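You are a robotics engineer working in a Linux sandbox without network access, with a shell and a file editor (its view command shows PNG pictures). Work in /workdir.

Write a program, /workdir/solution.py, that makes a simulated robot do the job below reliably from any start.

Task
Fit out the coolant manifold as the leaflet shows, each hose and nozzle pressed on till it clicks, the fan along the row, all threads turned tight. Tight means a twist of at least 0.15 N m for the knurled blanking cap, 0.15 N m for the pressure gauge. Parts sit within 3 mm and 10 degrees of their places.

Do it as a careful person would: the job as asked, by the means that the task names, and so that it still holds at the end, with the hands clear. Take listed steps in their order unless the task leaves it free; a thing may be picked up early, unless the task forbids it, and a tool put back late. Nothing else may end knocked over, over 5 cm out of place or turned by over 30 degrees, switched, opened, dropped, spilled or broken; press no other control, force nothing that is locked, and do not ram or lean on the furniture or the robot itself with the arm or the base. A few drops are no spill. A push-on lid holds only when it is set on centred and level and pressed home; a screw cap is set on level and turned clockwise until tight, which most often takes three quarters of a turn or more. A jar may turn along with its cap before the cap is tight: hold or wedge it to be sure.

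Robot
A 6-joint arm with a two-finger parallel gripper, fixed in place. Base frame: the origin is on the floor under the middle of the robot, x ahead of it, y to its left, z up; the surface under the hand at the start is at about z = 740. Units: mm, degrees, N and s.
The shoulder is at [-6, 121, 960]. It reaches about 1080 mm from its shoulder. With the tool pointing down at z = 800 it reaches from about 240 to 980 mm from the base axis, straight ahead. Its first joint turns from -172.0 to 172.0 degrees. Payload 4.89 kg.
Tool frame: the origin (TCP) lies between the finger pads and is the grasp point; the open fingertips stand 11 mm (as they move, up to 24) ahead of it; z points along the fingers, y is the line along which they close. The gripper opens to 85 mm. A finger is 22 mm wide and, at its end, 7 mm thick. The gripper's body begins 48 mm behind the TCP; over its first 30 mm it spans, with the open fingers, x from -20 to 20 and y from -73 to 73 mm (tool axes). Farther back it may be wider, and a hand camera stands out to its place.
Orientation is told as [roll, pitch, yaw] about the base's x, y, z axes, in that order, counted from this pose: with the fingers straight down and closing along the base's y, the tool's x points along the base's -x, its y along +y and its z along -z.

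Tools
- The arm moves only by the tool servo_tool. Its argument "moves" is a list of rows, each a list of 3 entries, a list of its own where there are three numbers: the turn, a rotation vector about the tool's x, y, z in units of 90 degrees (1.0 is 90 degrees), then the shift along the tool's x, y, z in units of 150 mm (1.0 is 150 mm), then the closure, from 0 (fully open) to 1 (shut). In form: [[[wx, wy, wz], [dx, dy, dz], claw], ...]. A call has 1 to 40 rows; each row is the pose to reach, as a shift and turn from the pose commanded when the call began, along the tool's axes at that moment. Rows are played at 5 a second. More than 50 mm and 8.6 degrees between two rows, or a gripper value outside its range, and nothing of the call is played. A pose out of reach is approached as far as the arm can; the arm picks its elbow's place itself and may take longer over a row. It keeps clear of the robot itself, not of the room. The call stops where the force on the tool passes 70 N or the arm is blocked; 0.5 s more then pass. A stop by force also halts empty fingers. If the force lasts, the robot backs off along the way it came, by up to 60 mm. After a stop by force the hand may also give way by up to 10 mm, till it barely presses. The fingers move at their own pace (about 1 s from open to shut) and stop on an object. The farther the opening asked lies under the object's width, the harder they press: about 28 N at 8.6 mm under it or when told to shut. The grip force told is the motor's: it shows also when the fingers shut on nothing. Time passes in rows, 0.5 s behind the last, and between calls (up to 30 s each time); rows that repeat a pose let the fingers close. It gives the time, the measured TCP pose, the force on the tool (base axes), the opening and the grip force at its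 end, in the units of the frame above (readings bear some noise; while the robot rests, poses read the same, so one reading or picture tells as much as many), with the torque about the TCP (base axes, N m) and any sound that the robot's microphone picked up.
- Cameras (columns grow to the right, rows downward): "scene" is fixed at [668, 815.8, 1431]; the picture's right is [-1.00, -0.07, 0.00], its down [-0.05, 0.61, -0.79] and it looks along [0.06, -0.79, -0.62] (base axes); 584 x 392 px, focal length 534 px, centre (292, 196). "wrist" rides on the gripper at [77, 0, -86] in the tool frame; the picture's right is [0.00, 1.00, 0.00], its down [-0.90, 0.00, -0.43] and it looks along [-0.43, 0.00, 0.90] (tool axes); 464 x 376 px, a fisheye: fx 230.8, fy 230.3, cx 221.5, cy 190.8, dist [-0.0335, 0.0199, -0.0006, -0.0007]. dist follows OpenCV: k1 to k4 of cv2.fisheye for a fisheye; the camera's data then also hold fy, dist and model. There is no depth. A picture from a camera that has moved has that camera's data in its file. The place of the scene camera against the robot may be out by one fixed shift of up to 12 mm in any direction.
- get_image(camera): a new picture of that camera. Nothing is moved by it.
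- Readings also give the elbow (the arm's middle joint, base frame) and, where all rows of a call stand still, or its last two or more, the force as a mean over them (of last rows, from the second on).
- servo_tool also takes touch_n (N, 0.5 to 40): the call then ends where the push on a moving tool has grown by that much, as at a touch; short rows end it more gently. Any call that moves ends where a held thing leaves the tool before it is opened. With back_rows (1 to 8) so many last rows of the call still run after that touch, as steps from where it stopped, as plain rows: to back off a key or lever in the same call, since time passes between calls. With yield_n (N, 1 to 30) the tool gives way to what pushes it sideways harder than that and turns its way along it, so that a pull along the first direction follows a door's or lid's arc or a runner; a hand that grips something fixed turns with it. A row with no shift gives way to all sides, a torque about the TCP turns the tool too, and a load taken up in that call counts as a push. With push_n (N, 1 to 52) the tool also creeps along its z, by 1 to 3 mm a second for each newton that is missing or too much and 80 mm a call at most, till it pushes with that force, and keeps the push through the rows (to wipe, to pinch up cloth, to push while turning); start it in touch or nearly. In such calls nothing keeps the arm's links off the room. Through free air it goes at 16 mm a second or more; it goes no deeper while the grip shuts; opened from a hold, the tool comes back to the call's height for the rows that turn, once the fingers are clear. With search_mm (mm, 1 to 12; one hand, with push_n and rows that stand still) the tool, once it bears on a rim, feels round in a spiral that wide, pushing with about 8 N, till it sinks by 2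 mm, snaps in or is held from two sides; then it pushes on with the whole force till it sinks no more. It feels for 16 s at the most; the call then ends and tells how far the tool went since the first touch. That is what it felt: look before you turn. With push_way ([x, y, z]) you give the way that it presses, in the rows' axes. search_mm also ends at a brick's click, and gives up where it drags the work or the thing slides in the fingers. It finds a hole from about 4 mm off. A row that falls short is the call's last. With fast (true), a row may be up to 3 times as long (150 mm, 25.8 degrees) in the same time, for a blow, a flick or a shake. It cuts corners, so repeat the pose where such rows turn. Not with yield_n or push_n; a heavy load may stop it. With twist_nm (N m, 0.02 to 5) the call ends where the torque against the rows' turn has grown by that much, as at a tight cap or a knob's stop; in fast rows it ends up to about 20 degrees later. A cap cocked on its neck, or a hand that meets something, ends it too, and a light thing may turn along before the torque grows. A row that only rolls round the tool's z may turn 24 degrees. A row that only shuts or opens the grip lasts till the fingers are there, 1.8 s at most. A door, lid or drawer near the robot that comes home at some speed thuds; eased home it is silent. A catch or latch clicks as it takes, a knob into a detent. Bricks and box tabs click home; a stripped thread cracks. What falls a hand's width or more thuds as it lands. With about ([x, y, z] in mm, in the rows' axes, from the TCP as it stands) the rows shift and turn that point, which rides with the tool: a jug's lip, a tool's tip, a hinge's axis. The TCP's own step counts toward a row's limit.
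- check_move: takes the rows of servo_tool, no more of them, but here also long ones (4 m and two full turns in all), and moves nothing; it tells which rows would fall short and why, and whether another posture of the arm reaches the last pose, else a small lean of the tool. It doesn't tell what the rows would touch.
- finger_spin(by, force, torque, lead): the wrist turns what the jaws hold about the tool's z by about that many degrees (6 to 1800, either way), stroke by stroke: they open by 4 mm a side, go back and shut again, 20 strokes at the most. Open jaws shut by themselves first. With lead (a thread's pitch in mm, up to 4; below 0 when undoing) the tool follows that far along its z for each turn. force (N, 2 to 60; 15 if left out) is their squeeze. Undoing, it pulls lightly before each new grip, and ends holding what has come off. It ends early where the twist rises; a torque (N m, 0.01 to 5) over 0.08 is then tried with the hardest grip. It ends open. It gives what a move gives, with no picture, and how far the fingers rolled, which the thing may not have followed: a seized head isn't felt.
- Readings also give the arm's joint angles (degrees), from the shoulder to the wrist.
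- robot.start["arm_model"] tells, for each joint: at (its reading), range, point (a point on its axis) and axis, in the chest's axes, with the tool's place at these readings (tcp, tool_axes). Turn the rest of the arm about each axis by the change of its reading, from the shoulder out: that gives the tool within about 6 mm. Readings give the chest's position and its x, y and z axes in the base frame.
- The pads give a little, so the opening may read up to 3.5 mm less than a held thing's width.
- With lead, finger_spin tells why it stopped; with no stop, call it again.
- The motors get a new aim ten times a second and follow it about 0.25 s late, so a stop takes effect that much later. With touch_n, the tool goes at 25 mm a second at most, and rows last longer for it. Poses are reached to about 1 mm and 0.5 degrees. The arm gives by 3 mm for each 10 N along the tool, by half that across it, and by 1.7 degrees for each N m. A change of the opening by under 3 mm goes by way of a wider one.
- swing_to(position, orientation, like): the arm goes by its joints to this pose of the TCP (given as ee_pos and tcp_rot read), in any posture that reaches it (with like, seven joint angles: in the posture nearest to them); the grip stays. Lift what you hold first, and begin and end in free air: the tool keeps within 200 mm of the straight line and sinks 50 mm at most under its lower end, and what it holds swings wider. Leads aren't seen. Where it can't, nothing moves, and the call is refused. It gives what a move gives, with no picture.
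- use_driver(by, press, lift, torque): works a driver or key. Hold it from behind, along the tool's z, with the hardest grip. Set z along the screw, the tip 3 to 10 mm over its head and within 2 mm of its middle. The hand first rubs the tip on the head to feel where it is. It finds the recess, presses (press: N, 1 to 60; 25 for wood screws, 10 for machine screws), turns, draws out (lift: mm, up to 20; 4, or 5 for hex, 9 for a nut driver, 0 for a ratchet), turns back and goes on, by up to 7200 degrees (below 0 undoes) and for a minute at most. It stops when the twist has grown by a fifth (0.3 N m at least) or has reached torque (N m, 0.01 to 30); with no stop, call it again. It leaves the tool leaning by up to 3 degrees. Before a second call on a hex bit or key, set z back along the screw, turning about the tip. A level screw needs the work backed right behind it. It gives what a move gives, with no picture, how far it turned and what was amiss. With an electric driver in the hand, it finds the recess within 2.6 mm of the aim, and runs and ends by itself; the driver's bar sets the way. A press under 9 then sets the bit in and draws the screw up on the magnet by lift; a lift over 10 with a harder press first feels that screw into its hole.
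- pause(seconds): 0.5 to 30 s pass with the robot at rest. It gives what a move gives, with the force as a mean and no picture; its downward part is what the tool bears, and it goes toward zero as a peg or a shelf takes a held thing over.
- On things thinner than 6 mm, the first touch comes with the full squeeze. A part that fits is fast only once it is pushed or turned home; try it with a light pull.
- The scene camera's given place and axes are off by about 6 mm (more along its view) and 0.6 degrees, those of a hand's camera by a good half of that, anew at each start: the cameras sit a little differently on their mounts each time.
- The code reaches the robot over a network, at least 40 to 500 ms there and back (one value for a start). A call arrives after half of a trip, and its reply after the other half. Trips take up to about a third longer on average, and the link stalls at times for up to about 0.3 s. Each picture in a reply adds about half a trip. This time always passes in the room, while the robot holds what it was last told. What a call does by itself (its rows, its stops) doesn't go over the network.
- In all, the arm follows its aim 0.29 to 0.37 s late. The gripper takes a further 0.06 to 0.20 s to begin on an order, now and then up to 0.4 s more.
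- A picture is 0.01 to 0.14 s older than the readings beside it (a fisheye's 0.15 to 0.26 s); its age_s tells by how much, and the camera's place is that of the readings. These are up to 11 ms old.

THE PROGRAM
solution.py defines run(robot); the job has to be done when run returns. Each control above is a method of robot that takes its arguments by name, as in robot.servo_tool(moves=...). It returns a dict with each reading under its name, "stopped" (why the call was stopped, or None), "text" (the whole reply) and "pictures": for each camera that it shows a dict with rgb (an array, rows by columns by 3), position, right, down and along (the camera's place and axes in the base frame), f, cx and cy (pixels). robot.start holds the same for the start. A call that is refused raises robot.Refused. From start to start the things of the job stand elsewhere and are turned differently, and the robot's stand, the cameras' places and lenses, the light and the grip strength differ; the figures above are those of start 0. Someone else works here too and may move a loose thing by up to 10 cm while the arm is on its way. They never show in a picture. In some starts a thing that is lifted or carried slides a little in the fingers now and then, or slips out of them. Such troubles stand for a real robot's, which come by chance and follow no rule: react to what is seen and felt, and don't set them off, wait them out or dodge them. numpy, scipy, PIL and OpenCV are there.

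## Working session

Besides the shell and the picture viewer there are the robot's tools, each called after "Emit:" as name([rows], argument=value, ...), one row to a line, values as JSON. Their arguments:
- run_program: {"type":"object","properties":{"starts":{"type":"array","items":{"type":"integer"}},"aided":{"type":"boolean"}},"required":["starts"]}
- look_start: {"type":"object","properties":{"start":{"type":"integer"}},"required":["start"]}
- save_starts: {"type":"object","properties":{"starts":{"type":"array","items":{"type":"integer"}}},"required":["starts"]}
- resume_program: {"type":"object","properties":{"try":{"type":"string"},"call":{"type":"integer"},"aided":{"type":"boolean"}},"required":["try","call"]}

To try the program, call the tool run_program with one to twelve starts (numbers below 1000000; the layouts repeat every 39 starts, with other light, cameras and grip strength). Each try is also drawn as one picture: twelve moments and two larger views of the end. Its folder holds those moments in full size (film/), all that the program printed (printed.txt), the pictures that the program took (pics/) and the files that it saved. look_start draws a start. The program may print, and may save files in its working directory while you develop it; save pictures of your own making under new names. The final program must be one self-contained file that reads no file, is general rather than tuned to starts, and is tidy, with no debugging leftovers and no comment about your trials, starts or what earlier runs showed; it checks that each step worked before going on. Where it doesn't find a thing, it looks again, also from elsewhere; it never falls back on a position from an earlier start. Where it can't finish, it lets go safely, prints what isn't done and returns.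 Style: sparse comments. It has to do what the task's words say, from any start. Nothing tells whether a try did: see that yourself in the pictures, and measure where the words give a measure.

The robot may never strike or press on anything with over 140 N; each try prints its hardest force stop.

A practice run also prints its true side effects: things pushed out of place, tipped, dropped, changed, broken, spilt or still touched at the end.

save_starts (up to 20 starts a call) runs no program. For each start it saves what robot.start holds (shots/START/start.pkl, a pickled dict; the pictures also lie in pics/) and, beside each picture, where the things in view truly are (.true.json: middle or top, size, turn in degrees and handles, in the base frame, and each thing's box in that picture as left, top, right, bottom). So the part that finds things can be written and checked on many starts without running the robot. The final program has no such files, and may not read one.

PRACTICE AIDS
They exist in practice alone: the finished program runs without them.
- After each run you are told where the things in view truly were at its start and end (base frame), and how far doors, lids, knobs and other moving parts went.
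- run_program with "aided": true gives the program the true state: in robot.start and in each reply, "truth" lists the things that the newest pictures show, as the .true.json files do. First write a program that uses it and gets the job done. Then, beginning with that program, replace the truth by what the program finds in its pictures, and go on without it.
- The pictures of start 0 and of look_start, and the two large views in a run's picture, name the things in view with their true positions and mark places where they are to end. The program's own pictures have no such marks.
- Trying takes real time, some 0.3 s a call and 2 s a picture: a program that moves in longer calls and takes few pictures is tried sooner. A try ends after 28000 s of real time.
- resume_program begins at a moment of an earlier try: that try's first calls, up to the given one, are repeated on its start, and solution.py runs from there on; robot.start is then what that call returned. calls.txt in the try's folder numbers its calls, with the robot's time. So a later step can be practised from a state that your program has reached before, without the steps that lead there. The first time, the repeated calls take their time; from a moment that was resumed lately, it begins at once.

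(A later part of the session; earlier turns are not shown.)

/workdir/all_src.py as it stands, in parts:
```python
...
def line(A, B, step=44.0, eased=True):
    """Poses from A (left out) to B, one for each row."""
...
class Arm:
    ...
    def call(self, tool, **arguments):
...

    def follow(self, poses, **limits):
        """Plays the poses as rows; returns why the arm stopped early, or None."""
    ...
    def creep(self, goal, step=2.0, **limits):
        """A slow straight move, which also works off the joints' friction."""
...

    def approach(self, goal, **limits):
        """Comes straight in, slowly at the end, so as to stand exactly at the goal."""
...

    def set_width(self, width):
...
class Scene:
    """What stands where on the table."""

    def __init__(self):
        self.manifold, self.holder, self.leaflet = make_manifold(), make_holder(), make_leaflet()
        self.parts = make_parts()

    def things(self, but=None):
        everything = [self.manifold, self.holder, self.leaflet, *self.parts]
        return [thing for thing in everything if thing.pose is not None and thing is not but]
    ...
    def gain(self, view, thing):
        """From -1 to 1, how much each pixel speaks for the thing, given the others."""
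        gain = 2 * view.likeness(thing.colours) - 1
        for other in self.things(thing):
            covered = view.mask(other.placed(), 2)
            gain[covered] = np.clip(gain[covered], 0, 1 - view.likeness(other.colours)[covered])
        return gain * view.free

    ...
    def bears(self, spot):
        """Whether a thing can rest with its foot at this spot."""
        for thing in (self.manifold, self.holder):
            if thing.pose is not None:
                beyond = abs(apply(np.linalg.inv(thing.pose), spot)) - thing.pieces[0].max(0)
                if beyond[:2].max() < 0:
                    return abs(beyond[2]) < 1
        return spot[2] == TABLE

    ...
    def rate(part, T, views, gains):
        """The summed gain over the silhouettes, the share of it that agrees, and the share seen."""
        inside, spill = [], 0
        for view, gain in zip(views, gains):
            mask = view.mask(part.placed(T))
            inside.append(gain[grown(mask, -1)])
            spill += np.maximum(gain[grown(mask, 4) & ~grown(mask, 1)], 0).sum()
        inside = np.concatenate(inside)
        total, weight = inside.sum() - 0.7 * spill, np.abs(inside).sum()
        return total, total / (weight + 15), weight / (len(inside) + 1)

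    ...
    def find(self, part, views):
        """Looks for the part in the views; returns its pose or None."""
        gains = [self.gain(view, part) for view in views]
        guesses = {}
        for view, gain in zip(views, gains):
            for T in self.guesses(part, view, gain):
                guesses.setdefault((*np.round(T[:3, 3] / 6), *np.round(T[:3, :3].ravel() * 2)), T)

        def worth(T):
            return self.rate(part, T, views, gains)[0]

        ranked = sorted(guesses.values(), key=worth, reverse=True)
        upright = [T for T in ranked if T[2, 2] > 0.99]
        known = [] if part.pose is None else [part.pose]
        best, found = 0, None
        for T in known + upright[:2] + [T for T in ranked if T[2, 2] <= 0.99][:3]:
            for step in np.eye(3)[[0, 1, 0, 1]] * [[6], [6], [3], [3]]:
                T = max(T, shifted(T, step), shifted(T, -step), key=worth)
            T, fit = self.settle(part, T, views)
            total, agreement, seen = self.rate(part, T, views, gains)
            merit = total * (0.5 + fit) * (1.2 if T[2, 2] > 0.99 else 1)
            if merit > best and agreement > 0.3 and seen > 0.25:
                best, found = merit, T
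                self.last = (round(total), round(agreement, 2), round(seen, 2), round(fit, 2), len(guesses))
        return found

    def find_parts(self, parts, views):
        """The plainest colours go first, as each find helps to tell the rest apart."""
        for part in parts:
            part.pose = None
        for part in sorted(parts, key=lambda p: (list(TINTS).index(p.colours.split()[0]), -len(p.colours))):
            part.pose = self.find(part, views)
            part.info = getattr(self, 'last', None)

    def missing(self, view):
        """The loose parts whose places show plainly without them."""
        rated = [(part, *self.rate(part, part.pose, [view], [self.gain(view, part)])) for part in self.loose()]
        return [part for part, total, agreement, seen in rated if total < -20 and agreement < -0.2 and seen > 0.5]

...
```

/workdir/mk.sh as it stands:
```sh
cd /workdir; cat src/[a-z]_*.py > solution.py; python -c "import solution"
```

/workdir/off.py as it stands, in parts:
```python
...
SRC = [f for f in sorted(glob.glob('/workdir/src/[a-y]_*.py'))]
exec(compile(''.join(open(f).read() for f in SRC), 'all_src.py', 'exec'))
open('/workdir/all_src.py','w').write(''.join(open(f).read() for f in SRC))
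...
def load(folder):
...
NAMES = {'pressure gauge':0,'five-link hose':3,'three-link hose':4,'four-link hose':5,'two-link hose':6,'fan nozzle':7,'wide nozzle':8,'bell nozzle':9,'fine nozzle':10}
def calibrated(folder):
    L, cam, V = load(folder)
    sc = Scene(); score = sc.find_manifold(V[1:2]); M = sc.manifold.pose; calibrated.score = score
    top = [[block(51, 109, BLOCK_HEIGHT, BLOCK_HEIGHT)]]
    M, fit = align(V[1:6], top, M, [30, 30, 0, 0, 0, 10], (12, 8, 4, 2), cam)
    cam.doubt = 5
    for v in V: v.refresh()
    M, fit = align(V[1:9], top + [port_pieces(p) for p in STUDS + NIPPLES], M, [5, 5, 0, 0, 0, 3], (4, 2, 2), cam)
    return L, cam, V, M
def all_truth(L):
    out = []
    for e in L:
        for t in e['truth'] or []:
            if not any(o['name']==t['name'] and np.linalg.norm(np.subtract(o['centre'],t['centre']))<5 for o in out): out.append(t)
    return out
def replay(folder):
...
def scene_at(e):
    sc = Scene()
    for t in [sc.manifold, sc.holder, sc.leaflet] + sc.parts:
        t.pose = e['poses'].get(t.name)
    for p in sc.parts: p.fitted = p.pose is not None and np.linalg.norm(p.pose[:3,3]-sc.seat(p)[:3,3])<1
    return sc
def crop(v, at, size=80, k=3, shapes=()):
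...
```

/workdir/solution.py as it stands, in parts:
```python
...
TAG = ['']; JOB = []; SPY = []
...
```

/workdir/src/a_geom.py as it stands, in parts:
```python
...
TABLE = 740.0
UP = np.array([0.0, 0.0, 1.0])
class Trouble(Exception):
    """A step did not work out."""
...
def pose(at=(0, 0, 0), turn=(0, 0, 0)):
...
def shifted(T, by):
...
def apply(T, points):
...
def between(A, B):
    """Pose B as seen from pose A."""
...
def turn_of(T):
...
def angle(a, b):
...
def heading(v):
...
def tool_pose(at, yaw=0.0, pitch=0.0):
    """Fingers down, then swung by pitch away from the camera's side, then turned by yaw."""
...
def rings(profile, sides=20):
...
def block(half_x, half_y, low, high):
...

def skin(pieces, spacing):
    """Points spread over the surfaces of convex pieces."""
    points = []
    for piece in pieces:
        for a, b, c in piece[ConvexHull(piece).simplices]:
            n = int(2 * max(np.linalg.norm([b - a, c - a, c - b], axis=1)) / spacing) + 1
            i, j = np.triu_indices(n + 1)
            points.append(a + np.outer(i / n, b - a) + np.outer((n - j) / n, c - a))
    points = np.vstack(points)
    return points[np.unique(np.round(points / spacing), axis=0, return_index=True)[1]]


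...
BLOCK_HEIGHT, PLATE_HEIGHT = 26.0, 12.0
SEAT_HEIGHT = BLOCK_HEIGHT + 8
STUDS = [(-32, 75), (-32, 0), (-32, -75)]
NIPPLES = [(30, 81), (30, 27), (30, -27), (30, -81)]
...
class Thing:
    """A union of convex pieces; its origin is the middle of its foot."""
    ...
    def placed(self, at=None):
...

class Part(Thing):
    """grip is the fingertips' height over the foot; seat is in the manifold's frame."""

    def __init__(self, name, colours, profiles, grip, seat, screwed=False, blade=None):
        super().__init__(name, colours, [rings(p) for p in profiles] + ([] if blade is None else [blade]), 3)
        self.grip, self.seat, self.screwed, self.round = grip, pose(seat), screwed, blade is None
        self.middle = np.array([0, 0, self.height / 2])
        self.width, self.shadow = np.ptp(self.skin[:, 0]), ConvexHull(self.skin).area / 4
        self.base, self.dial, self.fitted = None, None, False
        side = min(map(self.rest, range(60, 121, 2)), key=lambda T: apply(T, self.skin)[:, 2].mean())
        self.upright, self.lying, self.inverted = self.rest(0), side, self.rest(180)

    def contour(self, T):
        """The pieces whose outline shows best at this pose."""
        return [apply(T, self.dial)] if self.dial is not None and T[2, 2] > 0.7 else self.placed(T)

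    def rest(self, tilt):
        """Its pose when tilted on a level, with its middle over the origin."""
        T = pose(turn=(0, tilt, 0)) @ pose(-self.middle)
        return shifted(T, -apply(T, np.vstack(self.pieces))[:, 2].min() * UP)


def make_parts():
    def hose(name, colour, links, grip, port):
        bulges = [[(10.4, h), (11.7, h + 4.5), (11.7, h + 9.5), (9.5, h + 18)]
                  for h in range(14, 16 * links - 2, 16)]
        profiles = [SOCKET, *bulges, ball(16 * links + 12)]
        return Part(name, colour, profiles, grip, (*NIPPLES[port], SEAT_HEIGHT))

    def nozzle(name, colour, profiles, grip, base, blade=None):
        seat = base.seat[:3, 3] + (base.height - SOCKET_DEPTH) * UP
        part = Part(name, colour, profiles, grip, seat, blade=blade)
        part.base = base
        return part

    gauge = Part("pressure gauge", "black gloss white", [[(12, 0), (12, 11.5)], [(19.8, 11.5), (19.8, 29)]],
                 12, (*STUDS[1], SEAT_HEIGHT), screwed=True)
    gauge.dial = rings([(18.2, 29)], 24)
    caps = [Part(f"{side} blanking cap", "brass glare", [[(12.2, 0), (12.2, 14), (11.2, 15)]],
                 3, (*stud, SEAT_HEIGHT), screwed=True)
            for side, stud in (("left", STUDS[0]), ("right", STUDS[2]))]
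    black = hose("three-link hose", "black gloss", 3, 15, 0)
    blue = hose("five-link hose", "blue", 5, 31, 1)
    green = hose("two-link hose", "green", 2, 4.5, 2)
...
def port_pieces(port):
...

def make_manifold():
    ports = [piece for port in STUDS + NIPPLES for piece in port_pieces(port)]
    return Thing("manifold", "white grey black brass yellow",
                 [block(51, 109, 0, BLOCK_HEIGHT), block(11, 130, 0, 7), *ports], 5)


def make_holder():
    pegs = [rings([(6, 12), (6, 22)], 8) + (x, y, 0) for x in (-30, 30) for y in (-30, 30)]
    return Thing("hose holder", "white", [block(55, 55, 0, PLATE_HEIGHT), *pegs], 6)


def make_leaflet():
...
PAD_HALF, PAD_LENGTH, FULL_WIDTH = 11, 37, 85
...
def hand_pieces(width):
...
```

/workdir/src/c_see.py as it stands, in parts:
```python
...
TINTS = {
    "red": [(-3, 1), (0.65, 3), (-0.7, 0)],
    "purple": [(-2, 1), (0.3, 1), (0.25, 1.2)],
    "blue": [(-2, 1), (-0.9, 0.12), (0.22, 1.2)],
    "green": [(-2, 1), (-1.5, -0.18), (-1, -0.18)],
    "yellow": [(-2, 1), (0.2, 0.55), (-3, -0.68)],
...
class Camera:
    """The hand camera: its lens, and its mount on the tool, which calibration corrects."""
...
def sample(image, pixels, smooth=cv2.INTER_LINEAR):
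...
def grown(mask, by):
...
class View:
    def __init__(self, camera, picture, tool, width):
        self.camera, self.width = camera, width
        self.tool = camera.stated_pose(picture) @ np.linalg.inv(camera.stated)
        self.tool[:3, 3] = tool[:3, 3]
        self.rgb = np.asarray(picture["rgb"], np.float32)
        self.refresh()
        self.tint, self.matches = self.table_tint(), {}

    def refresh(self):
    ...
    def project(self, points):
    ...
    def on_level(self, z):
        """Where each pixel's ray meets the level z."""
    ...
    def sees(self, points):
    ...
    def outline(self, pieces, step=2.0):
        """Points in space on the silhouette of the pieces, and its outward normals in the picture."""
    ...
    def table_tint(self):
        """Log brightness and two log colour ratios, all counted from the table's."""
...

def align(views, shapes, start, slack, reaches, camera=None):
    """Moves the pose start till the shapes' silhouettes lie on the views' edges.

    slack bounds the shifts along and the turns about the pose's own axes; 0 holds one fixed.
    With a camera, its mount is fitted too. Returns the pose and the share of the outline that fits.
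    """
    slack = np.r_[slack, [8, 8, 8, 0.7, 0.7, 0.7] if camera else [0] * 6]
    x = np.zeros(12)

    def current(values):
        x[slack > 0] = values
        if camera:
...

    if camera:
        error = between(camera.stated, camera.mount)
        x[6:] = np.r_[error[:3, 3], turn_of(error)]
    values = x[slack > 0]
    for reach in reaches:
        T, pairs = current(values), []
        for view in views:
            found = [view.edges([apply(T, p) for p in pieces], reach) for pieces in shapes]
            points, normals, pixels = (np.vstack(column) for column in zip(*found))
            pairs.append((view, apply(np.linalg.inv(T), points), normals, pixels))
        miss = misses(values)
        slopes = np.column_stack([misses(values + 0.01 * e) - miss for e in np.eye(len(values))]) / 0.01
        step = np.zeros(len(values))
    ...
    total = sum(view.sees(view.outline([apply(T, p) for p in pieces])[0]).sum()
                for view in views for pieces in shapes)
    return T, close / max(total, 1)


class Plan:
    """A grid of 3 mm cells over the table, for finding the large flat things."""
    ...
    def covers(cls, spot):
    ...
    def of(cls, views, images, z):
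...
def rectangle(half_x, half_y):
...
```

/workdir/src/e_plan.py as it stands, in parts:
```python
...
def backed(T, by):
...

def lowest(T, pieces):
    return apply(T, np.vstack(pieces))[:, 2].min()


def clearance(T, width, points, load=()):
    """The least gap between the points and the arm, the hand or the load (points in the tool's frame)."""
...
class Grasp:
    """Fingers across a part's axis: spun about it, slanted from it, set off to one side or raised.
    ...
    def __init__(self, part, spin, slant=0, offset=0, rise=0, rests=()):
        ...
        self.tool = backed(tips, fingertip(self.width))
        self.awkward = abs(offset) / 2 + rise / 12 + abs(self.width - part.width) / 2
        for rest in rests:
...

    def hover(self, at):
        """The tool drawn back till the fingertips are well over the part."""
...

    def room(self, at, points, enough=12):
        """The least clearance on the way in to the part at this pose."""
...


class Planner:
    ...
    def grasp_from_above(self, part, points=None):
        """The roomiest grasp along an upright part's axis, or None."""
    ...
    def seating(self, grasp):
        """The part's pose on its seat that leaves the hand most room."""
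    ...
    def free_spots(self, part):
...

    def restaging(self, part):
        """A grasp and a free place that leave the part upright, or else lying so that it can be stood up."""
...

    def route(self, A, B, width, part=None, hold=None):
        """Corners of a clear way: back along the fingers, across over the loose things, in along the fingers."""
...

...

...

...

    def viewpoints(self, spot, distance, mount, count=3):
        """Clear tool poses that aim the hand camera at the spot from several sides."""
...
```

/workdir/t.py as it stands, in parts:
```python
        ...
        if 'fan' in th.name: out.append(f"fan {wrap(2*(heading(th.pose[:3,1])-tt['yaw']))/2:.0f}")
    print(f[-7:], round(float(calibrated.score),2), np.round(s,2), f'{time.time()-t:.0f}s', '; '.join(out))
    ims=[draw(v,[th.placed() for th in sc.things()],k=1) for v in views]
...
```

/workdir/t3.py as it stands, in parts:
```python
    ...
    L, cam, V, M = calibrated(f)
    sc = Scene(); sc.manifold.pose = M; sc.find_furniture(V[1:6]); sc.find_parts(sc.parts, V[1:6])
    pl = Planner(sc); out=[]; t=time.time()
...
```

View /workdir/viz/h.png

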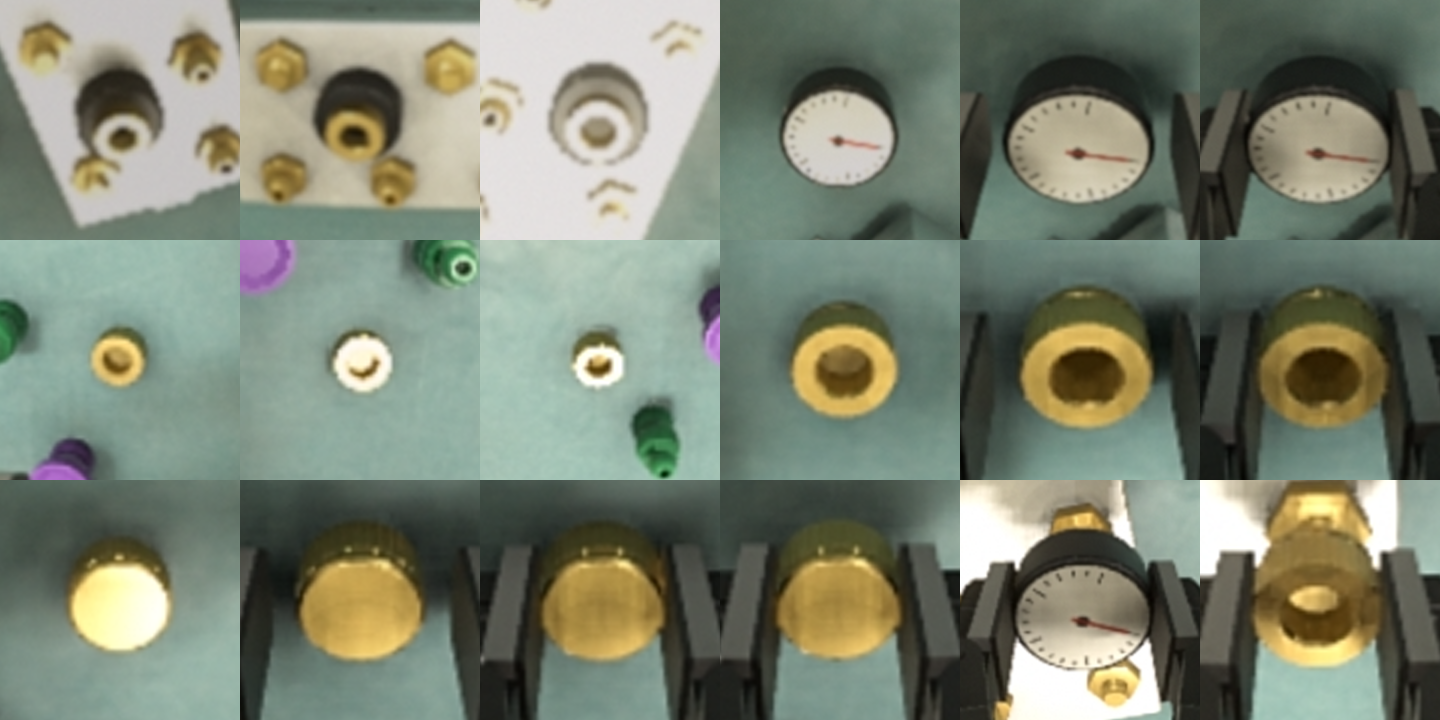

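```bash
cd /workdir; python - <<'E'
s=open('src/a_geom.py').read()
i=s.index('class Part(Thing):'); j=s.index('def make_parts():')
s=s[:i]+'''class Part(Thing):
    """grip is the fingertips' height over the foot; seat is in the manifold's frame."""

    def __init__(self, name, colours, profiles, grip, seat, screwed=False, blade=None):
        super().__init__(name, colours, [rings(p) for p in profiles] + ([] if blade is None else [blade]), 3)
        self.grip, self.seat, self.screwed, self.round = grip, pose(seat), screwed, blade is None
        self.middle = np.array([0, 0, self.height / 2])
        self.width, self.shadow = np.ptp(self.skin[:, 0]), ConvexHull(self.skin).area / 4
        self.lying_tilt = min(range(70, 121, 2), key=lambda t: apply(self.rest(t), self.skin)[:, 2].mean())
        self.base, self.dial, self.fitted = None, None, False

    def rest(self, tilt, spin=0):
        """Its pose when tilted on a level, with its middle over the origin."""
        T = pose(turn=(0, tilt, 0)) @ pose(-self.middle, spin * UP)
        return shifted(T, -lowest(T, self.pieces) * UP)

    def contour(self, T, eye):
        """The pieces whose outline shows best from the eye."""
        facing = self.dial is not None and angle(T[:3, 2], eye - T[:3, 3]) < 60
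        return [self.dial] if facing else self.pieces


'''+s[j:]
s=s.replace('''def skin(pieces, spacing):''','''def lowest(T, pieces):
    return apply(T, np.vstack(pieces))[:, 2].min()


def skin(pieces, spacing):''')
s=s.replace('"black gloss white"','"black gloss grey white brass"').replace('[[(12, 0), (12, 11.5)], [(19.8','[[(12.2, 0), (12.2, 11.5)], [(19.8')
i=s.index('def make_manifold():'); j=s.index('def make_holder():')
s=s[:i]+'''def make_manifold():
    return Thing("manifold", "white grey", [block(51, 109, 0, BLOCK_HEIGHT), block(11, 130, 0, 7)], 5)


def make_ports():
    pieces = [piece for port in STUDS + NIPPLES for piece in port_pieces(port)]
    return Thing("ports", "white grey black gloss brass", pieces, 4)


'''+s[j:]
open('src/a_geom.py','w').write(s)

s=open('src/c_see.py').read()
s=s.replace("self.tint, self.matches = self.table_tint(), {}","self.tint, self.matches, self.change = self.table_tint(), {}, None")
s=s.replace('''def align(views, shapes, start''','''    def compare(self, earlier):
        """Notes where the picture differs from one taken earlier from the same place."""
        now = np.log(self.rgb + 20)
        then = np.log(sample(earlier.rgb, earlier.project(self.on_level(TABLE + BLOCK_HEIGHT))) + 20)
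        then += np.median((now - then)[self.free], axis=0)
        beyond = np.maximum(cv2.erode(then, np.ones((3, 3))) - now, now - cv2.dilate(then, np.ones((3, 3))))
        self.change = np.clip(cv2.blur(np.maximum(beyond.max(2), 0), (3, 3)) / 0.06 - 0.5, 0, 1)


def align(views, shapes, start''').replace("axis=0)\n\n\n    def compare","axis=0)\n\n    def compare")
s=s.replace('''    slack bounds the shifts''','''    shapes(view) lists the groups of pieces to outline. slack bounds the shifts''').replace("for pieces in shapes]","for pieces in shapes(view)]").replace("for view in views for pieces in shapes)","for view in views for pieces in shapes(view))")
open('src/c_see.py','w').write(s)

s=open('src/e_plan.py').read()
s=s.replace('''def lowest(T, pieces):
    return apply(T, np.vstack(pieces))[:, 2].min()


''','')
i=s.index('    def restaging('); j=s.index('    def route(')
s=s[:i]+'''    def places(self, grasp, rest):
        """Free places to set the gripped part down in this rest, best with its top toward the robot."""
        points = self.scene.points(grasp.part)
        for spot in self.free_spots(grasp.part):
            if abs(rest[2, 2]) < 0.9:
                best = heading(spot) + 180 - heading(rest[:3, 2])
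            else:
                best = heading((grasp.part.pose @ grasp.tool)[:3, 1]) - heading((rest @ grasp.tool)[:3, 1])
            for turn in sorted(range(-180, 180, 20), key=abs):
                place = pose(spot, (best + turn) * UP) @ rest
                if grasp.room(place, points) > 10:
                    yield place

    def restaging(self, part):
        """A grasp and a free place that leave the part upright, or as near to that as one move can."""
        points = self.scene.points(part)
        rises = {0, max(part.height - part.grip - 14, 0), min(part.height / 2 - part.grip - 9, 0)}
        for rest_tilt, slants in ((0, (0, 15, 25, 35, 45, 55)), (part.lying_tilt, range(45, 150, 15)),
                                  (180, (150, 165, 180))):
            options = []
            for spin, slant, sign in product(range(0, 360, 15), slants, (1, -1)):
                rest = part.rest(sign * rest_tilt, -spin)
                ends = [at @ pose(turn=spin * UP) @ tool_pose((0, 0, 0), 0, sign * slant) for at in (part.pose, rest)]
                steepest = max(map(tilt, ends))
                if steepest > 57 or abs(ends[0][2, 1]) > 0.2 or sign < 0 and slant == 0:
                    continue
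                for offset, rise in product((0, 4, -4), rises):
                    grasp = Grasp(part, spin, sign * slant, offset, rise, [part.pose, rest])
                    room = grasp.room(part.pose, points)
                    if room > self.LEAST_ROOM:
                        options.append((room - steepest / 8 - grasp.awkward, grasp, rest))
            for _, grasp, rest in sorted(options, key=lambda option: -option[0])[:8]:
                for place in self.places(grasp, rest):
                    return grasp, place
        return None

'''+s[j:]
s=s.replace("rise / 12","abs(rise) / 12").replace(", min(part.height / 2 - part.grip - 9, 0)}","}")
open('src/e_plan.py','w').write(s)
E
cat > src/d_scene.py <<'E'
class Scene:
    """What stands where on the table."""

    def __init__(self):
        self.manifold, self.ports = make_manifold(), make_ports()
        self.holder, self.leaflet, self.parts = make_holder(), make_leaflet(), make_parts()

    def things(self, but=None):
        everything = [self.manifold, self.ports, self.holder, self.leaflet, *self.parts]
        return [thing for thing in everything if thing.pose is not None and thing is not but]

    def loose(self, but=None):
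        return [part for part in self.parts if part in self.things(but) and not part.fitted]

    def points(self, but=None):
        return np.vstack([np.zeros((0, 3))] + [apply(thing.pose, thing.skin) for thing in self.things(but)])

    def seat(self, part):
        return self.manifold.pose @ part.seat

    def gain(self, view, thing):
        """From -1 to 1, how much each pixel speaks for the thing, given the others."""
        likeness = view.likeness(thing.colours)
        known, covered = np.zeros_like(likeness), np.zeros(likeness.shape, bool)
        for other in self.things(thing):
            mask = view.mask(other.placed(), 2)
            known[mask] = np.maximum(known, view.likeness(other.colours))[mask]
            covered |= mask
        if view.change is not None:
            likeness, known = likeness * np.maximum(view.change, 1 - known), 0
        return np.where(covered, likeness * (1.3 - known) - 0.3, 2 * likeness - 1) * view.free

    def find_manifold(self, views):
        def ports(x, y):
            on_port = np.any([np.hypot(x - px, y - py) < 11 for px, py in STUDS + NIPPLES], axis=0)
            return on_port, rectangle(51, 109)(x, y)[0] & ~on_port

        body = Plan.of(views, [1 - view.likeness("table") for view in views], TABLE + BLOCK_HEIGHT)
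        brass = Plan.of(views, [view.likeness("brass") for view in views], TABLE + SEAT_HEIGHT)
        score, T = Plan.best([(body, rectangle(51, 109)), (brass, ports)], 140, range(-180, 180, 4))
        self.manifold.pose = self.ports.pose = T if score > 0.9 else None

    def measure_manifold(self, views, camera, fine):
        """Fits the manifold's place and the camera's mount together; returns the share that fits."""
        shapes = [[block(51, 109, BLOCK_HEIGHT, BLOCK_HEIGHT)]] + [port_pieces(p) for p in STUDS + NIPPLES if fine]
        slack, reaches = ([5, 5, 0, 0, 0, 3], (4, 2, 2)) if fine else ([30, 30, 0, 0, 0, 10], (12, 8, 4, 2))
        T, fit = align(views, lambda view: shapes, self.manifold.pose, slack, reaches, camera)
        self.manifold.pose = self.ports.pose = T
        return fit

    def find_furniture(self, views):
        def foot_of_card(x, y):
            beside = (abs(x - 5) < 15) & (abs(abs(y) - 245) < 20)
            return (abs(x - 15) < 15) & (abs(y) < 205), (abs(x + 15) < 12) & (abs(y) < 205) | beside

        self.holder.pose = self.leaflet.pose = None
        pale = [view.likeness("white grey") * ~view.mask(self.manifold.placed(), 2) for view in views]
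        score, T = Plan.best([(Plan.of(views, pale, TABLE), foot_of_card)], 270, range(-46, 47, 2))
        self.leaflet.pose = T if score > 0.4 else None
        plan = Plan.of(views, [np.maximum(self.gain(view, self.holder), 0) for view in views], TABLE + PLATE_HEIGHT)
        score, T = Plan.best([(plan, rectangle(55, 55))], 100, range(0, 90, 4))
        if score > 0.4:
            face = [[block(55, 55, PLATE_HEIGHT, PLATE_HEIGHT)]]
            self.holder.pose, _ = align(views, lambda view: face, T, [6, 6, 0, 0, 0, 5], (4, 2))

    def bears(self, spot):
        """Whether a thing can rest with its foot at this spot."""
        for thing in (self.manifold, self.holder):
            if thing.pose is not None:
                beyond = abs(apply(np.linalg.inv(thing.pose), spot)) - thing.pieces[0].max(0)
                if beyond[:2].max() < 0:
                    return abs(beyond[2]) < 1
        return spot[2] == TABLE

    def guesses(self, part, view, gain):
        """Resting poses that put the part on the likeliest patches of a view."""
        patches = cv2.morphologyEx((gain > 0.2).astype(np.uint8), cv2.MORPH_CLOSE, np.ones((3, 3)))
        _, labels, stats, _ = cv2.connectedComponentsWithStats(patches)
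        origin, ranked = view.pose[:3, 3], []
        for label in np.flatnonzero(stats[1:, 4] >= 20) + 1:
            rays = view.camera.rays[labels == label] @ view.pose[:3, :3].T
            spots = origin + rays * ((TABLE + 12 - origin[2]) / np.minimum(rays[:, 2:], -0.1))
            spot = spots.mean(0)
            size = len(rays) * (np.linalg.norm(spot - origin) / view.camera.focal[0]) ** 2
            misfit = abs(np.log(size / part.shadow))
            if misfit < 1.6 and Plan.covers(spot):
                ranked.append((misfit, spot, heading(np.linalg.eigh(np.cov(spots[:, :2].T))[1][:, 1])))
        for _, spot, course in sorted(ranked, key=lambda patch: patch[0])[:5]:
            rests = [(0, [0] if part.round else range(0, 180, 30)),
                     (part.lying_tilt, course + np.arange(0, 360, 180 if part.height > 50 else 45)),
                     (180, [0] if part.height < 35 else [])]
            for (tilt, turns), level in product(rests, (TABLE, TABLE + PLATE_HEIGHT, TABLE + BLOCK_HEIGHT)):
                rest = part.rest(tilt)
                z = level + apply(rest, part.middle)[2]
                x, y, _ = origin + (spot - origin) * (z - origin[2]) / (spot[2] - origin[2])
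                if self.bears(np.array([x, y, level])):
                    yield from (pose((x, y, level), turn * UP) @ rest for turn in turns)

    def find(self, part, views):
        """Looks for the part in the views; returns its pose or None."""
        match, guesses = Match(self, part, views), {}
        for view, gain in zip(views, match.gains):
            for T in self.guesses(part, view, gain):
                guesses.setdefault((*np.round(T[:3, 3] / 6), *np.round(T[:3, :3].ravel() * 2)), T)
        ranked = sorted(guesses.values(), key=match.total, reverse=True)
        found = []
        for low, high, count, favour in ((0.9, 2, 2, 1.15), (-0.9, 0.9, 4, 1), (-2, -0.9, 1, 1)):
            for T in [T for T in ranked if low < T[2, 2] < high][:count]:
                T, fit = match.settle(match.climb(T, ON_LEVEL), ON_LEVEL)
                found.append((match.total(T) * (0.5 + fit) * favour, T, fit))
        found.sort(key=lambda f: -f[0])
        for _, T, _ in found[:3] if len(views) > 1 else []:
            T, fit = match.settle(match.climb(match.climb(T, FREE), FREE), FREE)
            if lowest(T, part.pieces) > TABLE - 3:
                found.append((match.total(T) * (0.5 + fit) * 0.88, T, fit))
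        for _, T, fit in sorted(found, key=lambda f: -f[0]):
            _, agreement, seen = match.rate(T)
            part.info = (round(match.total(T)), round(float(agreement), 2), round(float(seen), 2), round(float(fit), 2), len(guesses))
            if agreement > 0.25 and seen > 0.25 and fit > 0.45:
                return match.right_way_up(T)
        return None

    def find_parts(self, parts, views):
        """The plainest colours go first, as each find helps to tell the rest apart."""
        for part in parts:
            part.pose = None
        for part in sorted(parts, key=lambda p: (list(TINTS).index(p.colours.split()[0]), -len(p.colours))):
            part.pose = self.find(part, views)
            print(f"   found {part.name} {getattr(part, 'info', 0)}", part.pose is not None and (apply(part.pose, part.middle).round(), round(angle(part.pose[:3, 2], UP)), ERR(part, part.pose)))

    def missing(self, views):
        """The loose parts whose places show plainly without them."""
        rated = [(part, *Match(self, part, views).rate(part.pose)) for part in self.loose()]
        return [part for part, total, agreement, seen in rated if total < -20 and agreement < -0.2 and seen > 0.5]


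ON_LEVEL, FREE = np.array([8, 8, 0, 0, 0, 25]), np.array([8, 8, 8, 25, 25, 25])


class Match:
    """Weighs poses of one part against some views."""

    def __init__(self, scene, part, views):
        self.part, self.views = part, views
        self.gains = [scene.gain(view, part) for view in views]

    def rate(self, T):
        """The summed gain over the silhouettes, the share of it that agrees, and the share seen."""
        inside, spill = [], 0
        for view, gain in zip(self.views, self.gains):
            mask = view.mask(self.part.placed(T))
            x, y, width, height = cv2.boundingRect(mask.astype(np.uint8))
            window = np.s_[max(y - 5, 0):y + height + 5, max(x - 5, 0):x + width + 5]
            mask, gain = mask[window], gain[window]
            inside.append(gain[grown(mask, -1)])
            spill += np.maximum(gain[grown(mask, 4) & ~grown(mask, 1)], 0).sum()
        inside = np.concatenate(inside)
        total, weight = inside.sum() - 0.7 * spill, np.abs(inside).sum()
        return total, total / (weight + 15), weight / (len(inside) + 1)

    def total(self, T):
        return self.rate(T)[0]

    def climb(self, T, slack):
        """Tries steps each way about the part's middle and keeps those that gain."""
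        best = self.total(T)
        for scale, step, sign in product((0.75, 0.35), np.diag(slack)[slack > 0], (1, -1)):
            about = pose(apply(T, self.part.middle))
            trial = about @ pose(sign * scale * step[:3], sign * scale * step[3:]) @ between(about, T)
            best, T = max((best, T), (self.total(trial), trial), key=lambda pair: pair[0])
        return T

    def settle(self, T, slack, reaches=(4, 2.5, 2), axes=np.eye(4)):
        """Shifts and turns the part about its middle till its outline fits; returns pose and fit."""
        frame = pose(apply(T, self.part.middle), turn_of(axes))
        rest = between(frame, T)

        def shapes(view):
            return [[apply(rest, piece) for piece in self.part.contour(T, view.pose[:3, 3])]]

        frame, fit = align(self.views, shapes, frame, slack, reaches)
        return frame @ rest, fit

    def right_way_up(self, T):
        """A cap's outline is the same either way up; its bore shows as a dark middle."""
        def bore(T):
            contrasts = []
            for view in self.views:
                ring, disc = (apply(T, rings(radii, 12)) for radii in ([(8.5, 0), (9.5, 0)], [(3, 0), (4.8, 0)]))
                if angle(-T[:3, 2], view.pose[:3, 3] - T[:3, 3]) < 72 and view.sees(disc).all():
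                    light = [sample(view.tint[..., 0], view.project(points)[None]).mean() for points in (ring, disc)]
                    contrasts.append(light[0] - light[1])
            print('      bore', np.round(contrasts, 2))
            return np.mean(contrasts) if contrasts else 0.1

        if "cap" not in self.part.name:
            return T
        return max(T, T @ pose(2 * self.part.middle, (0, 180, 0)), key=bore)


E
cat > src/f_job.py <<'E'
# ---------------------------------------------------------------- the job

class Job:
    def __init__(self, robot):
        self.robot, self.arm, self.scene = robot, Arm(robot), Scene()
        self.planner = Planner(self.scene)
        self.camera = Camera(robot.start["pictures"]["wrist"], self.arm.pose)
        self.grasp = self.held = self.hold = None
        self.rounds = []

    # ---- moving and looking

    def travel(self, goal):
        corners = self.planner.route(self.arm.aim, goal, round(self.arm.width), self.held, self.hold)
        rows = [T for a, b in zip(corners, corners[1:]) if not np.allclose(a, b) for T in line(a, b) + [b]]
        self.check(self.arm.follow(rows + [goal]))

    def check(self, stopped=None):
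        if self.held and self.arm.width < 6:
            part, self.held = self.held, None
            part.pose = self.arm.pose @ self.hold
            raise Trouble(f"the {part.name} left the fingers")
        if stopped:
            raise Trouble(f"the arm stopped: {stopped}")

    def look(self, T=None):
        if T is not None:
            self.travel(T)
        picture = self.robot.get_image(camera="wrist")["pictures"]["wrist"]
        return View(self.camera, picture, self.arm.pose, self.arm.width)

    def look_from(self, poses):
        """Views from all the poses, in their order; the arm begins at the nearer end."""
        self.arm.set_width(FULL_WIDTH)
        if poses and len(line(self.arm.aim, poses[-1])) < len(line(self.arm.aim, poses[0])):
            return [self.look(T) for T in poses[::-1]][::-1]
        return [self.look(T) for T in poses]

    def look_round(self, spot, distance=290):
        return self.look_from(self.planner.viewpoints(spot, distance, self.camera.mount))

    def survey(self):
        """Finds the manifold, calibrates the camera on it, then finds everything else."""
        scene, views = self.scene, []
        for y in (0, -280, 280):
            views += self.look_from([tool_pose((680, y, 1060), 0, 15)])
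            scene.find_manifold(views)
            if scene.manifold.pose is not None:
                break
        else:
            raise Trouble("the manifold was not found")
        x, y, _ = scene.manifold.pose[:3, 3]
        views += self.look_from([tool_pose((min(x - 55, 820), y + dy, 1030), yaw, pitch) for dy, yaw, pitch in
                                 ((-40, -150, 0), (-130, -50, 10), (130, 50, 10), (40, 140, 0))])
        scene.measure_manifold(views, self.camera, fine=False)
        scene.find_furniture(views)
        views += self.look_from([tool_pose((x, y, TABLE + height), yaw, pitch) for height, yaw, pitch in
                                 ((155, -125, 0), (170, 0, 20), (155, 115, 0))])
        self.camera.doubt = 4
        for view in views:
            view.refresh()
        if scene.measure_manifold(views, self.camera, fine=True) < 0.6:
            raise Trouble("the manifold could not be measured")
        scene.find_parts(scene.parts, views)
        self.stations = [tool_pose((x - 10, y, TABLE + 215), yaw, pitch) for yaw, pitch in ((-120, 0), (0, 15), (120, 0))]
        self.rounds = self.look_from(self.stations)
        self.search([part for part in scene.parts if part.pose is None])

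    def search(self, parts):
        """Looks round the parts' last places, then on the manifold, then over the whole table."""
        spots = [part.pose[:3, 3] for part in parts if part.pose is not None] + [None]
        spots += [(x, y) for x, y in ((620, 0), (650, -330), (920, -300), (950, 0), (920, 300), (650, 330))]
        for part in parts:
            part.pose = None
        for spot in spots:
            parts = [part for part in parts if part.pose is None]
            if not parts:
                return
            TAG[0] = 'search'
            if spot is None:
                views = self.look_from(self.stations)
                for view, earlier in zip(views, self.rounds):
                    view.compare(earlier)
            else:
                views = self.look_round(np.array([spot[0], spot[1], TABLE + 10]))
            TAG[0] = ''
            if views:
                self.scene.find_parts(parts, views)

    # ---- picking and setting down

    def confirm(self, part, view):
        """Measures the part anew in a close view."""
        match = Match(self.scene, part, [view])
        T, fit = match.settle(part.pose, ON_LEVEL, (6, 4, 2))
        _, agreement, seen = match.rate(T)
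        print(f"   confirm {part.name} fit {fit:.2f} agree {agreement:.2f} seen {seen:.2f} shift {(T[:3,3]-part.pose[:3,3]).round(1)} err {ERR(part, T)}")
        if fit < 0.4 or agreement < 0 or abs(T[2, 2]) > 0.9 and match.right_way_up(T) is not T:
            raise Trouble(f"the {part.name} is not as it was")
        part.pose = T

    def pick(self, grasp):
        part, arm = grasp.part, self.arm
        view, = self.look_from([grasp.hover(part.pose)])
        moved = self.scene.missing([view])
        if moved:
            self.search(moved)
            raise Trouble("something was moved: " + ", ".join(p.name for p in moved))
        self.confirm(part, view)
        arm.set_width(grasp.opening)
        self.check(arm.approach(part.pose @ grasp.tool, touch_n=6))
        self.confirm(part, self.look())
        arm.set_width(0)
        self.grasp, self.held, self.hold = grasp, part, between(arm.pose, part.pose)
        TAG[0] = 'closed'; self.look()
        self.check()
        self.check(arm.creep(shifted(arm.aim, 18 * UP), 6))
        TAG[0] = 'lifted'; self.look(); TAG[0] = ''

    def bring(self, at, above):
        """Carries the held part to just over a pose; returns the tool's pose for it."""
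        goal = at @ np.linalg.inv(self.hold)
        self.travel(shifted(goal, (above + 15) * UP))
        self.check(self.arm.approach(shifted(goal, above * UP)))
        TAG[0] = 'brought'; self.look(); TAG[0] = ''
        return goal

    def release(self, at):
        arm, grasp = self.arm, self.grasp
        arm.aim = arm.pose
        arm.set_width(grasp.opening)
        self.held.pose, self.held = at, None
        self.check(arm.follow(line(arm.aim, backed(arm.aim, grasp.standoff(at)), 20)))

    def set_down(self, place):
        goal = self.bring(place, 10)
        self.arm.creep(shifted(goal, -8 * UP), 1.5, touch_n=2.5)
        self.check()
        self.release(place)

    def restage(self, part):
        """Sets a part down where, and as, it is easier to grip from above."""
        plan = self.planner.restaging(part)
        if plan is None:
            raise Trouble(f"the {part.name} cannot be gripped")
        grasp, place = plan
        print(f"restage {part.name} tilt {angle(part.pose[:3,2],UP):.0f} slant {grasp.slant} to {angle(place[:3,2],UP):.0f}")
        self.pick(grasp)
        self.set_down(place)
        self.search([part])

    # ---- fitting

    def press_on(self, part, goal):
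        arm = self.arm
        arm.heard = ""
        arm.creep(shifted(goal, -2 * UP), 1.5, touch_n=3)
        self.check()
        arm.follow([arm.aim] * 5, push_n=20, search_mm=4)
        self.check()
        if "snap" not in arm.heard:
            raise Trouble(f"the {part.name} did not click")
        if not arm.creep(shifted(arm.aim, 14 * UP), 1.5, touch_n=5):
            raise Trouble(f"the {part.name} came off")

    def screw_on(self, part, goal):
        arm = self.arm
        arm.creep(shifted(goal, -2 * UP), 1.5, touch_n=3)
        self.check()
        arm.follow([arm.aim] * 3, push_n=6)
        self.check()
        if arm.pose[2, 3] > goal[2, 3] + 7.5:
            raise Trouble(f"the {part.name} did not go on its stud")
        for _ in range(3):
            reply = arm.call("finger_spin", by=720, force=20, torque=0.25, lead=1.0)
            if "rose to the torque" in reply["text"]:
                return
        raise Trouble(f"the {part.name} did not get tight")

    def inspect(self, part):
        TAG[0] = 'inspect'
        self.rounds = self.look_from(self.stations)
        TAG[0] = ''
        match = Match(self.scene, part, self.rounds)
        T, fit = match.settle(part.pose, FREE)
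        print(f"   inspect {part.name} fit {fit:.2f} rate {np.round(match.rate(T), 2)} off {between(part.pose, T)[:3, 3].round(1)} lean {angle(T[:3, 2], UP):.1f} seat err {ERR(part, part.pose)}")

    def advance(self, part):
        """Takes the next step toward fitting the part."""
        grasp = self.planner.grasp_from_above(part)
        if grasp is None:
            return self.restage(part)
        self.pick(grasp)
        seat = self.planner.seating(grasp)
        goal = self.bring(seat, 18)
        (self.screw_on if part.screwed else self.press_on)(part, goal)
        self.release(seat)
        part.fitted = True
        self.inspect(part)

    def recover(self, part):
        """After a step that failed: frees the hand and finds the part again."""
        if self.held:
            self.check(self.arm.creep(shifted(self.arm.aim, 18 * UP), 6))
            rest = part.rest(0)
            self.set_down(next(self.planner.places(self.grasp, rest)))
        else:
            self.arm.follow(line(self.arm.aim, backed(self.arm.aim, 30), 20))
        self.search([part])

    def persist(self, part, step, done):
        for _ in range(10):
            if part.pose is None or done():
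                return
            try:
                step(part)
            except Trouble as trouble:
                print(trouble)
                self.recover(part)

    def work(self):
        self.survey()
        for part in self.scene.parts:
            self.persist(part, self.restage, lambda: self.planner.grasp_from_above(part, np.zeros((0, 3))))
        for part in self.scene.parts:
            print("==", part.name)
            if part.base is None or part.base.fitted:
                self.persist(part, self.advance, lambda: part.fitted)
        print("not fitted:", [p.name for p in self.scene.parts if not p.fitted])


def run(robot):
    job = Job(robot)
    JOB.append(job)
    job.work()


E
python - <<'E'
s=open('/workdir/src/e_plan.py').read()
i=s.index('    def hover('); j=s.index('    def room(')
s=s[:i]+'''    def standoff(self, at):
        """How far to draw the tool back till the fingertips are well over the part."""
        T, top = at @ self.tool, apply(at, self.part.skin)[:, 2].max()
        return (top + 25 - lowest(T, hand_pieces(self.opening))) / -T[2, 2]

    def hover(self, at):
        return backed(at @ self.tool, self.standoff(at))

'''+s[j:]
open('/workdir/src/e_plan.py','w').write(s)
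s=open('/workdir/off.py').read()
i=s.index('def calibrated'); j=s.index('def all_truth')
s=s[:i]+'''TAG=['']; TRUTH=[[]]
def ERR(part, T):
    m = apply(T, part.middle)
    c = [t for t in TRUTH[0] or [] if t['name'] == part.name or ('cap' in part.name and 'cap' in t['name'])]
    t = min(c, key=lambda t: np.linalg.norm(m - t['centre'])) if c else None
    return t and ((m - t['centre']).round(1), t['tilt'])
_print = print
QUIET=[True]
def print(*a, **k):
    if QUIET[0] and str(a[0] if a else '').startswith('   '): return
    _print(' '.join(map(str, a)).replace('array', '').replace('np.float64', '').replace('np.float32', ''), **k)
def calibrated(folder):
    L, cam, V = load(folder)
    sc = Scene(); sc.find_manifold(V[1:2]); calibrated.score = 0
    sc.measure_manifold(V[1:6], cam, False)
    cam.doubt = 4
    for v in V: v.refresh()
    sc.measure_manifold(V[1:9], cam, True)
    return L, cam, V, sc.manifold.pose
'''+s[j:]
s=s.replace("        t.pose = e['poses'].get(t.name)\n","        t.pose = e['poses'].get(t.name)\n    sc.ports.pose = sc.manifold.pose; TRUTH[0] = e['truth']\n")
s=s.replace("exec(compile(''.join(open(f).read() for f in SRC)","exec(compile(''.join(open(f).read() for f in SRC)")
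open('/workdir/off.py','w').write(s)
for f in ('t.py','t3.py'):
    s=open('/workdir/'+f).read().replace("sc.manifold.pose = M","sc.manifold.pose = sc.ports.pose = M").replace("round(float(calibrated.score),2), np.round(s,2), ","")
    open('/workdir/'+f,'w').write(s)
E
sh mk.sh
cat > t2.py <<'E'
from off import *
QUIET[0]=False
for f,k,idx in (('runs/012_start0',0,(27,28,29)),('runs/012_start1',1,(18,19,20)),('runs/012_start0',0,(21,22,23))):
    L,cam,V=replay(f)
    sc=scene_at(L[idx[0]]); t=time.time()
    sc.find_parts([sc.parts[k]],[V[i] for i in idx]); p=sc.parts[k]; print(time.time()-t)
    for n in range(3):
        if p.pose is None or p.pose[2,2]>.99: break
        t=time.time(); r=Planner(sc).restaging(p)
        if r is None: print('no plan'); break
        g,pl=r; print(g.slant,g.width,g.room(p.pose,sc.points(p)),tilt(p.pose@g.tool),tilt(pl@g.tool),pl[:3,3].round(),angle(pl[:3,2],UP),time.time()-t); p.pose=pl
E
python t2.py; python t.py 'runs/01[01]_start*'
```

```text
   found pressure gauge (838, 0.93, 0.38, 0.91, 83) (([779., -30., 780.]), 180, (([ 0.2, -0.5,  0.5]), 180))
0.7937912940979004
135 39 6.878335952758789 45.00000000000001 45.00000000000001 [530. -50. 760.] 89.99999999999999 0.8713431358337402
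90 39 12 0.0 0.0 [534. -41. 760.] 89.99999999999999 0.39621710777282715
90 39 12 0.0 0.0 [534. -41. 760.] 89.99999999999999 0.362515926361084
      bore []
      bore [0.65 0.49 1.27]
   found left blanking cap (461, 0.71, 0.84, 0.87, 58) (([634.,  79., 748.]), 180, (([0.2, 0.1, 0.5]), 180))
0.6373977661132812
135 24 12 45.0 45.00000000000001 [565. 245. 752.] 89.99999999999999 0.6663815975189209
-90 24 12 0.0 0.0 [567. 243. 752.] 89.99999999999999 0.31478381156921387
-90 24 12 0.0 0.0 [567. 243. 752.] 89.99999999999999 0.254014253616333
   found pressure gauge (3731, 0.95, 0.93, 1.0, 76) (([ 716., -162.,  754.]), 0, (([ 0.1, -0.2,  0.5]), 0))
0.9115025997161865
_start0 11s leaf [3. 5.] 1; fan -1
_start1 11s leaf [3. 1.] -1; fan -0
start20 11s leaf [ 6. 10.] 0; fan 0
_start4 13s leaf [2. 3.] 0; fan -1
start10 13s leaf [ 2. -3.] 0; fan -0
_start2 13s leaf [3. 7.] -1; two-link hose [-0.6 -0.3  0. ] tilt 0 (447, 0.59, 0.91, 0.84, 28); fan -0
start21 12s leaf [2. 4.] 0; fan -0; fine nozzle [ 0.5 -2.1  0. ] tilt 0 (301, 0.87, 0.96, 1.03, 24)
start22 13s leaf [ 2. -1.] 1; fan nozzle [ 1.  -1.3  0. ] tilt 0 (311, 0.88, 0.98, 1.0, 25); fan -0
start28 13s leaf [ 8. 13.] 0; fan -0; wide nozzle [ 0.1 -2.2  0.5] tilt 0 (361, 0.96, 0.89, 0.9, 153)
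_start3 10s leaf [2. 2.] 0; fan -0; wide nozzle [ 0.2 -1.4  0.5] tilt 0 (535, 0.96, 0.91, 0.81, 108)
start36 11s leaf [1. 6.] 0; fan -0; wide nozzle [ 1.  -2.3  0.5] tilt 0 (355, 0.96, 0.97, 0.86, 164)
_start5 11s leaf [ 1. -7.] 0; fan -1
_start6 11s leaf [1. 8.] 0; fan -0
_start7 10s leaf [2. 2.] 1; fan 1
_start8 11s leaf [2. 0.] -1; fan -1
_start9 11s leaf [4. 2.] -1; fan -1
```

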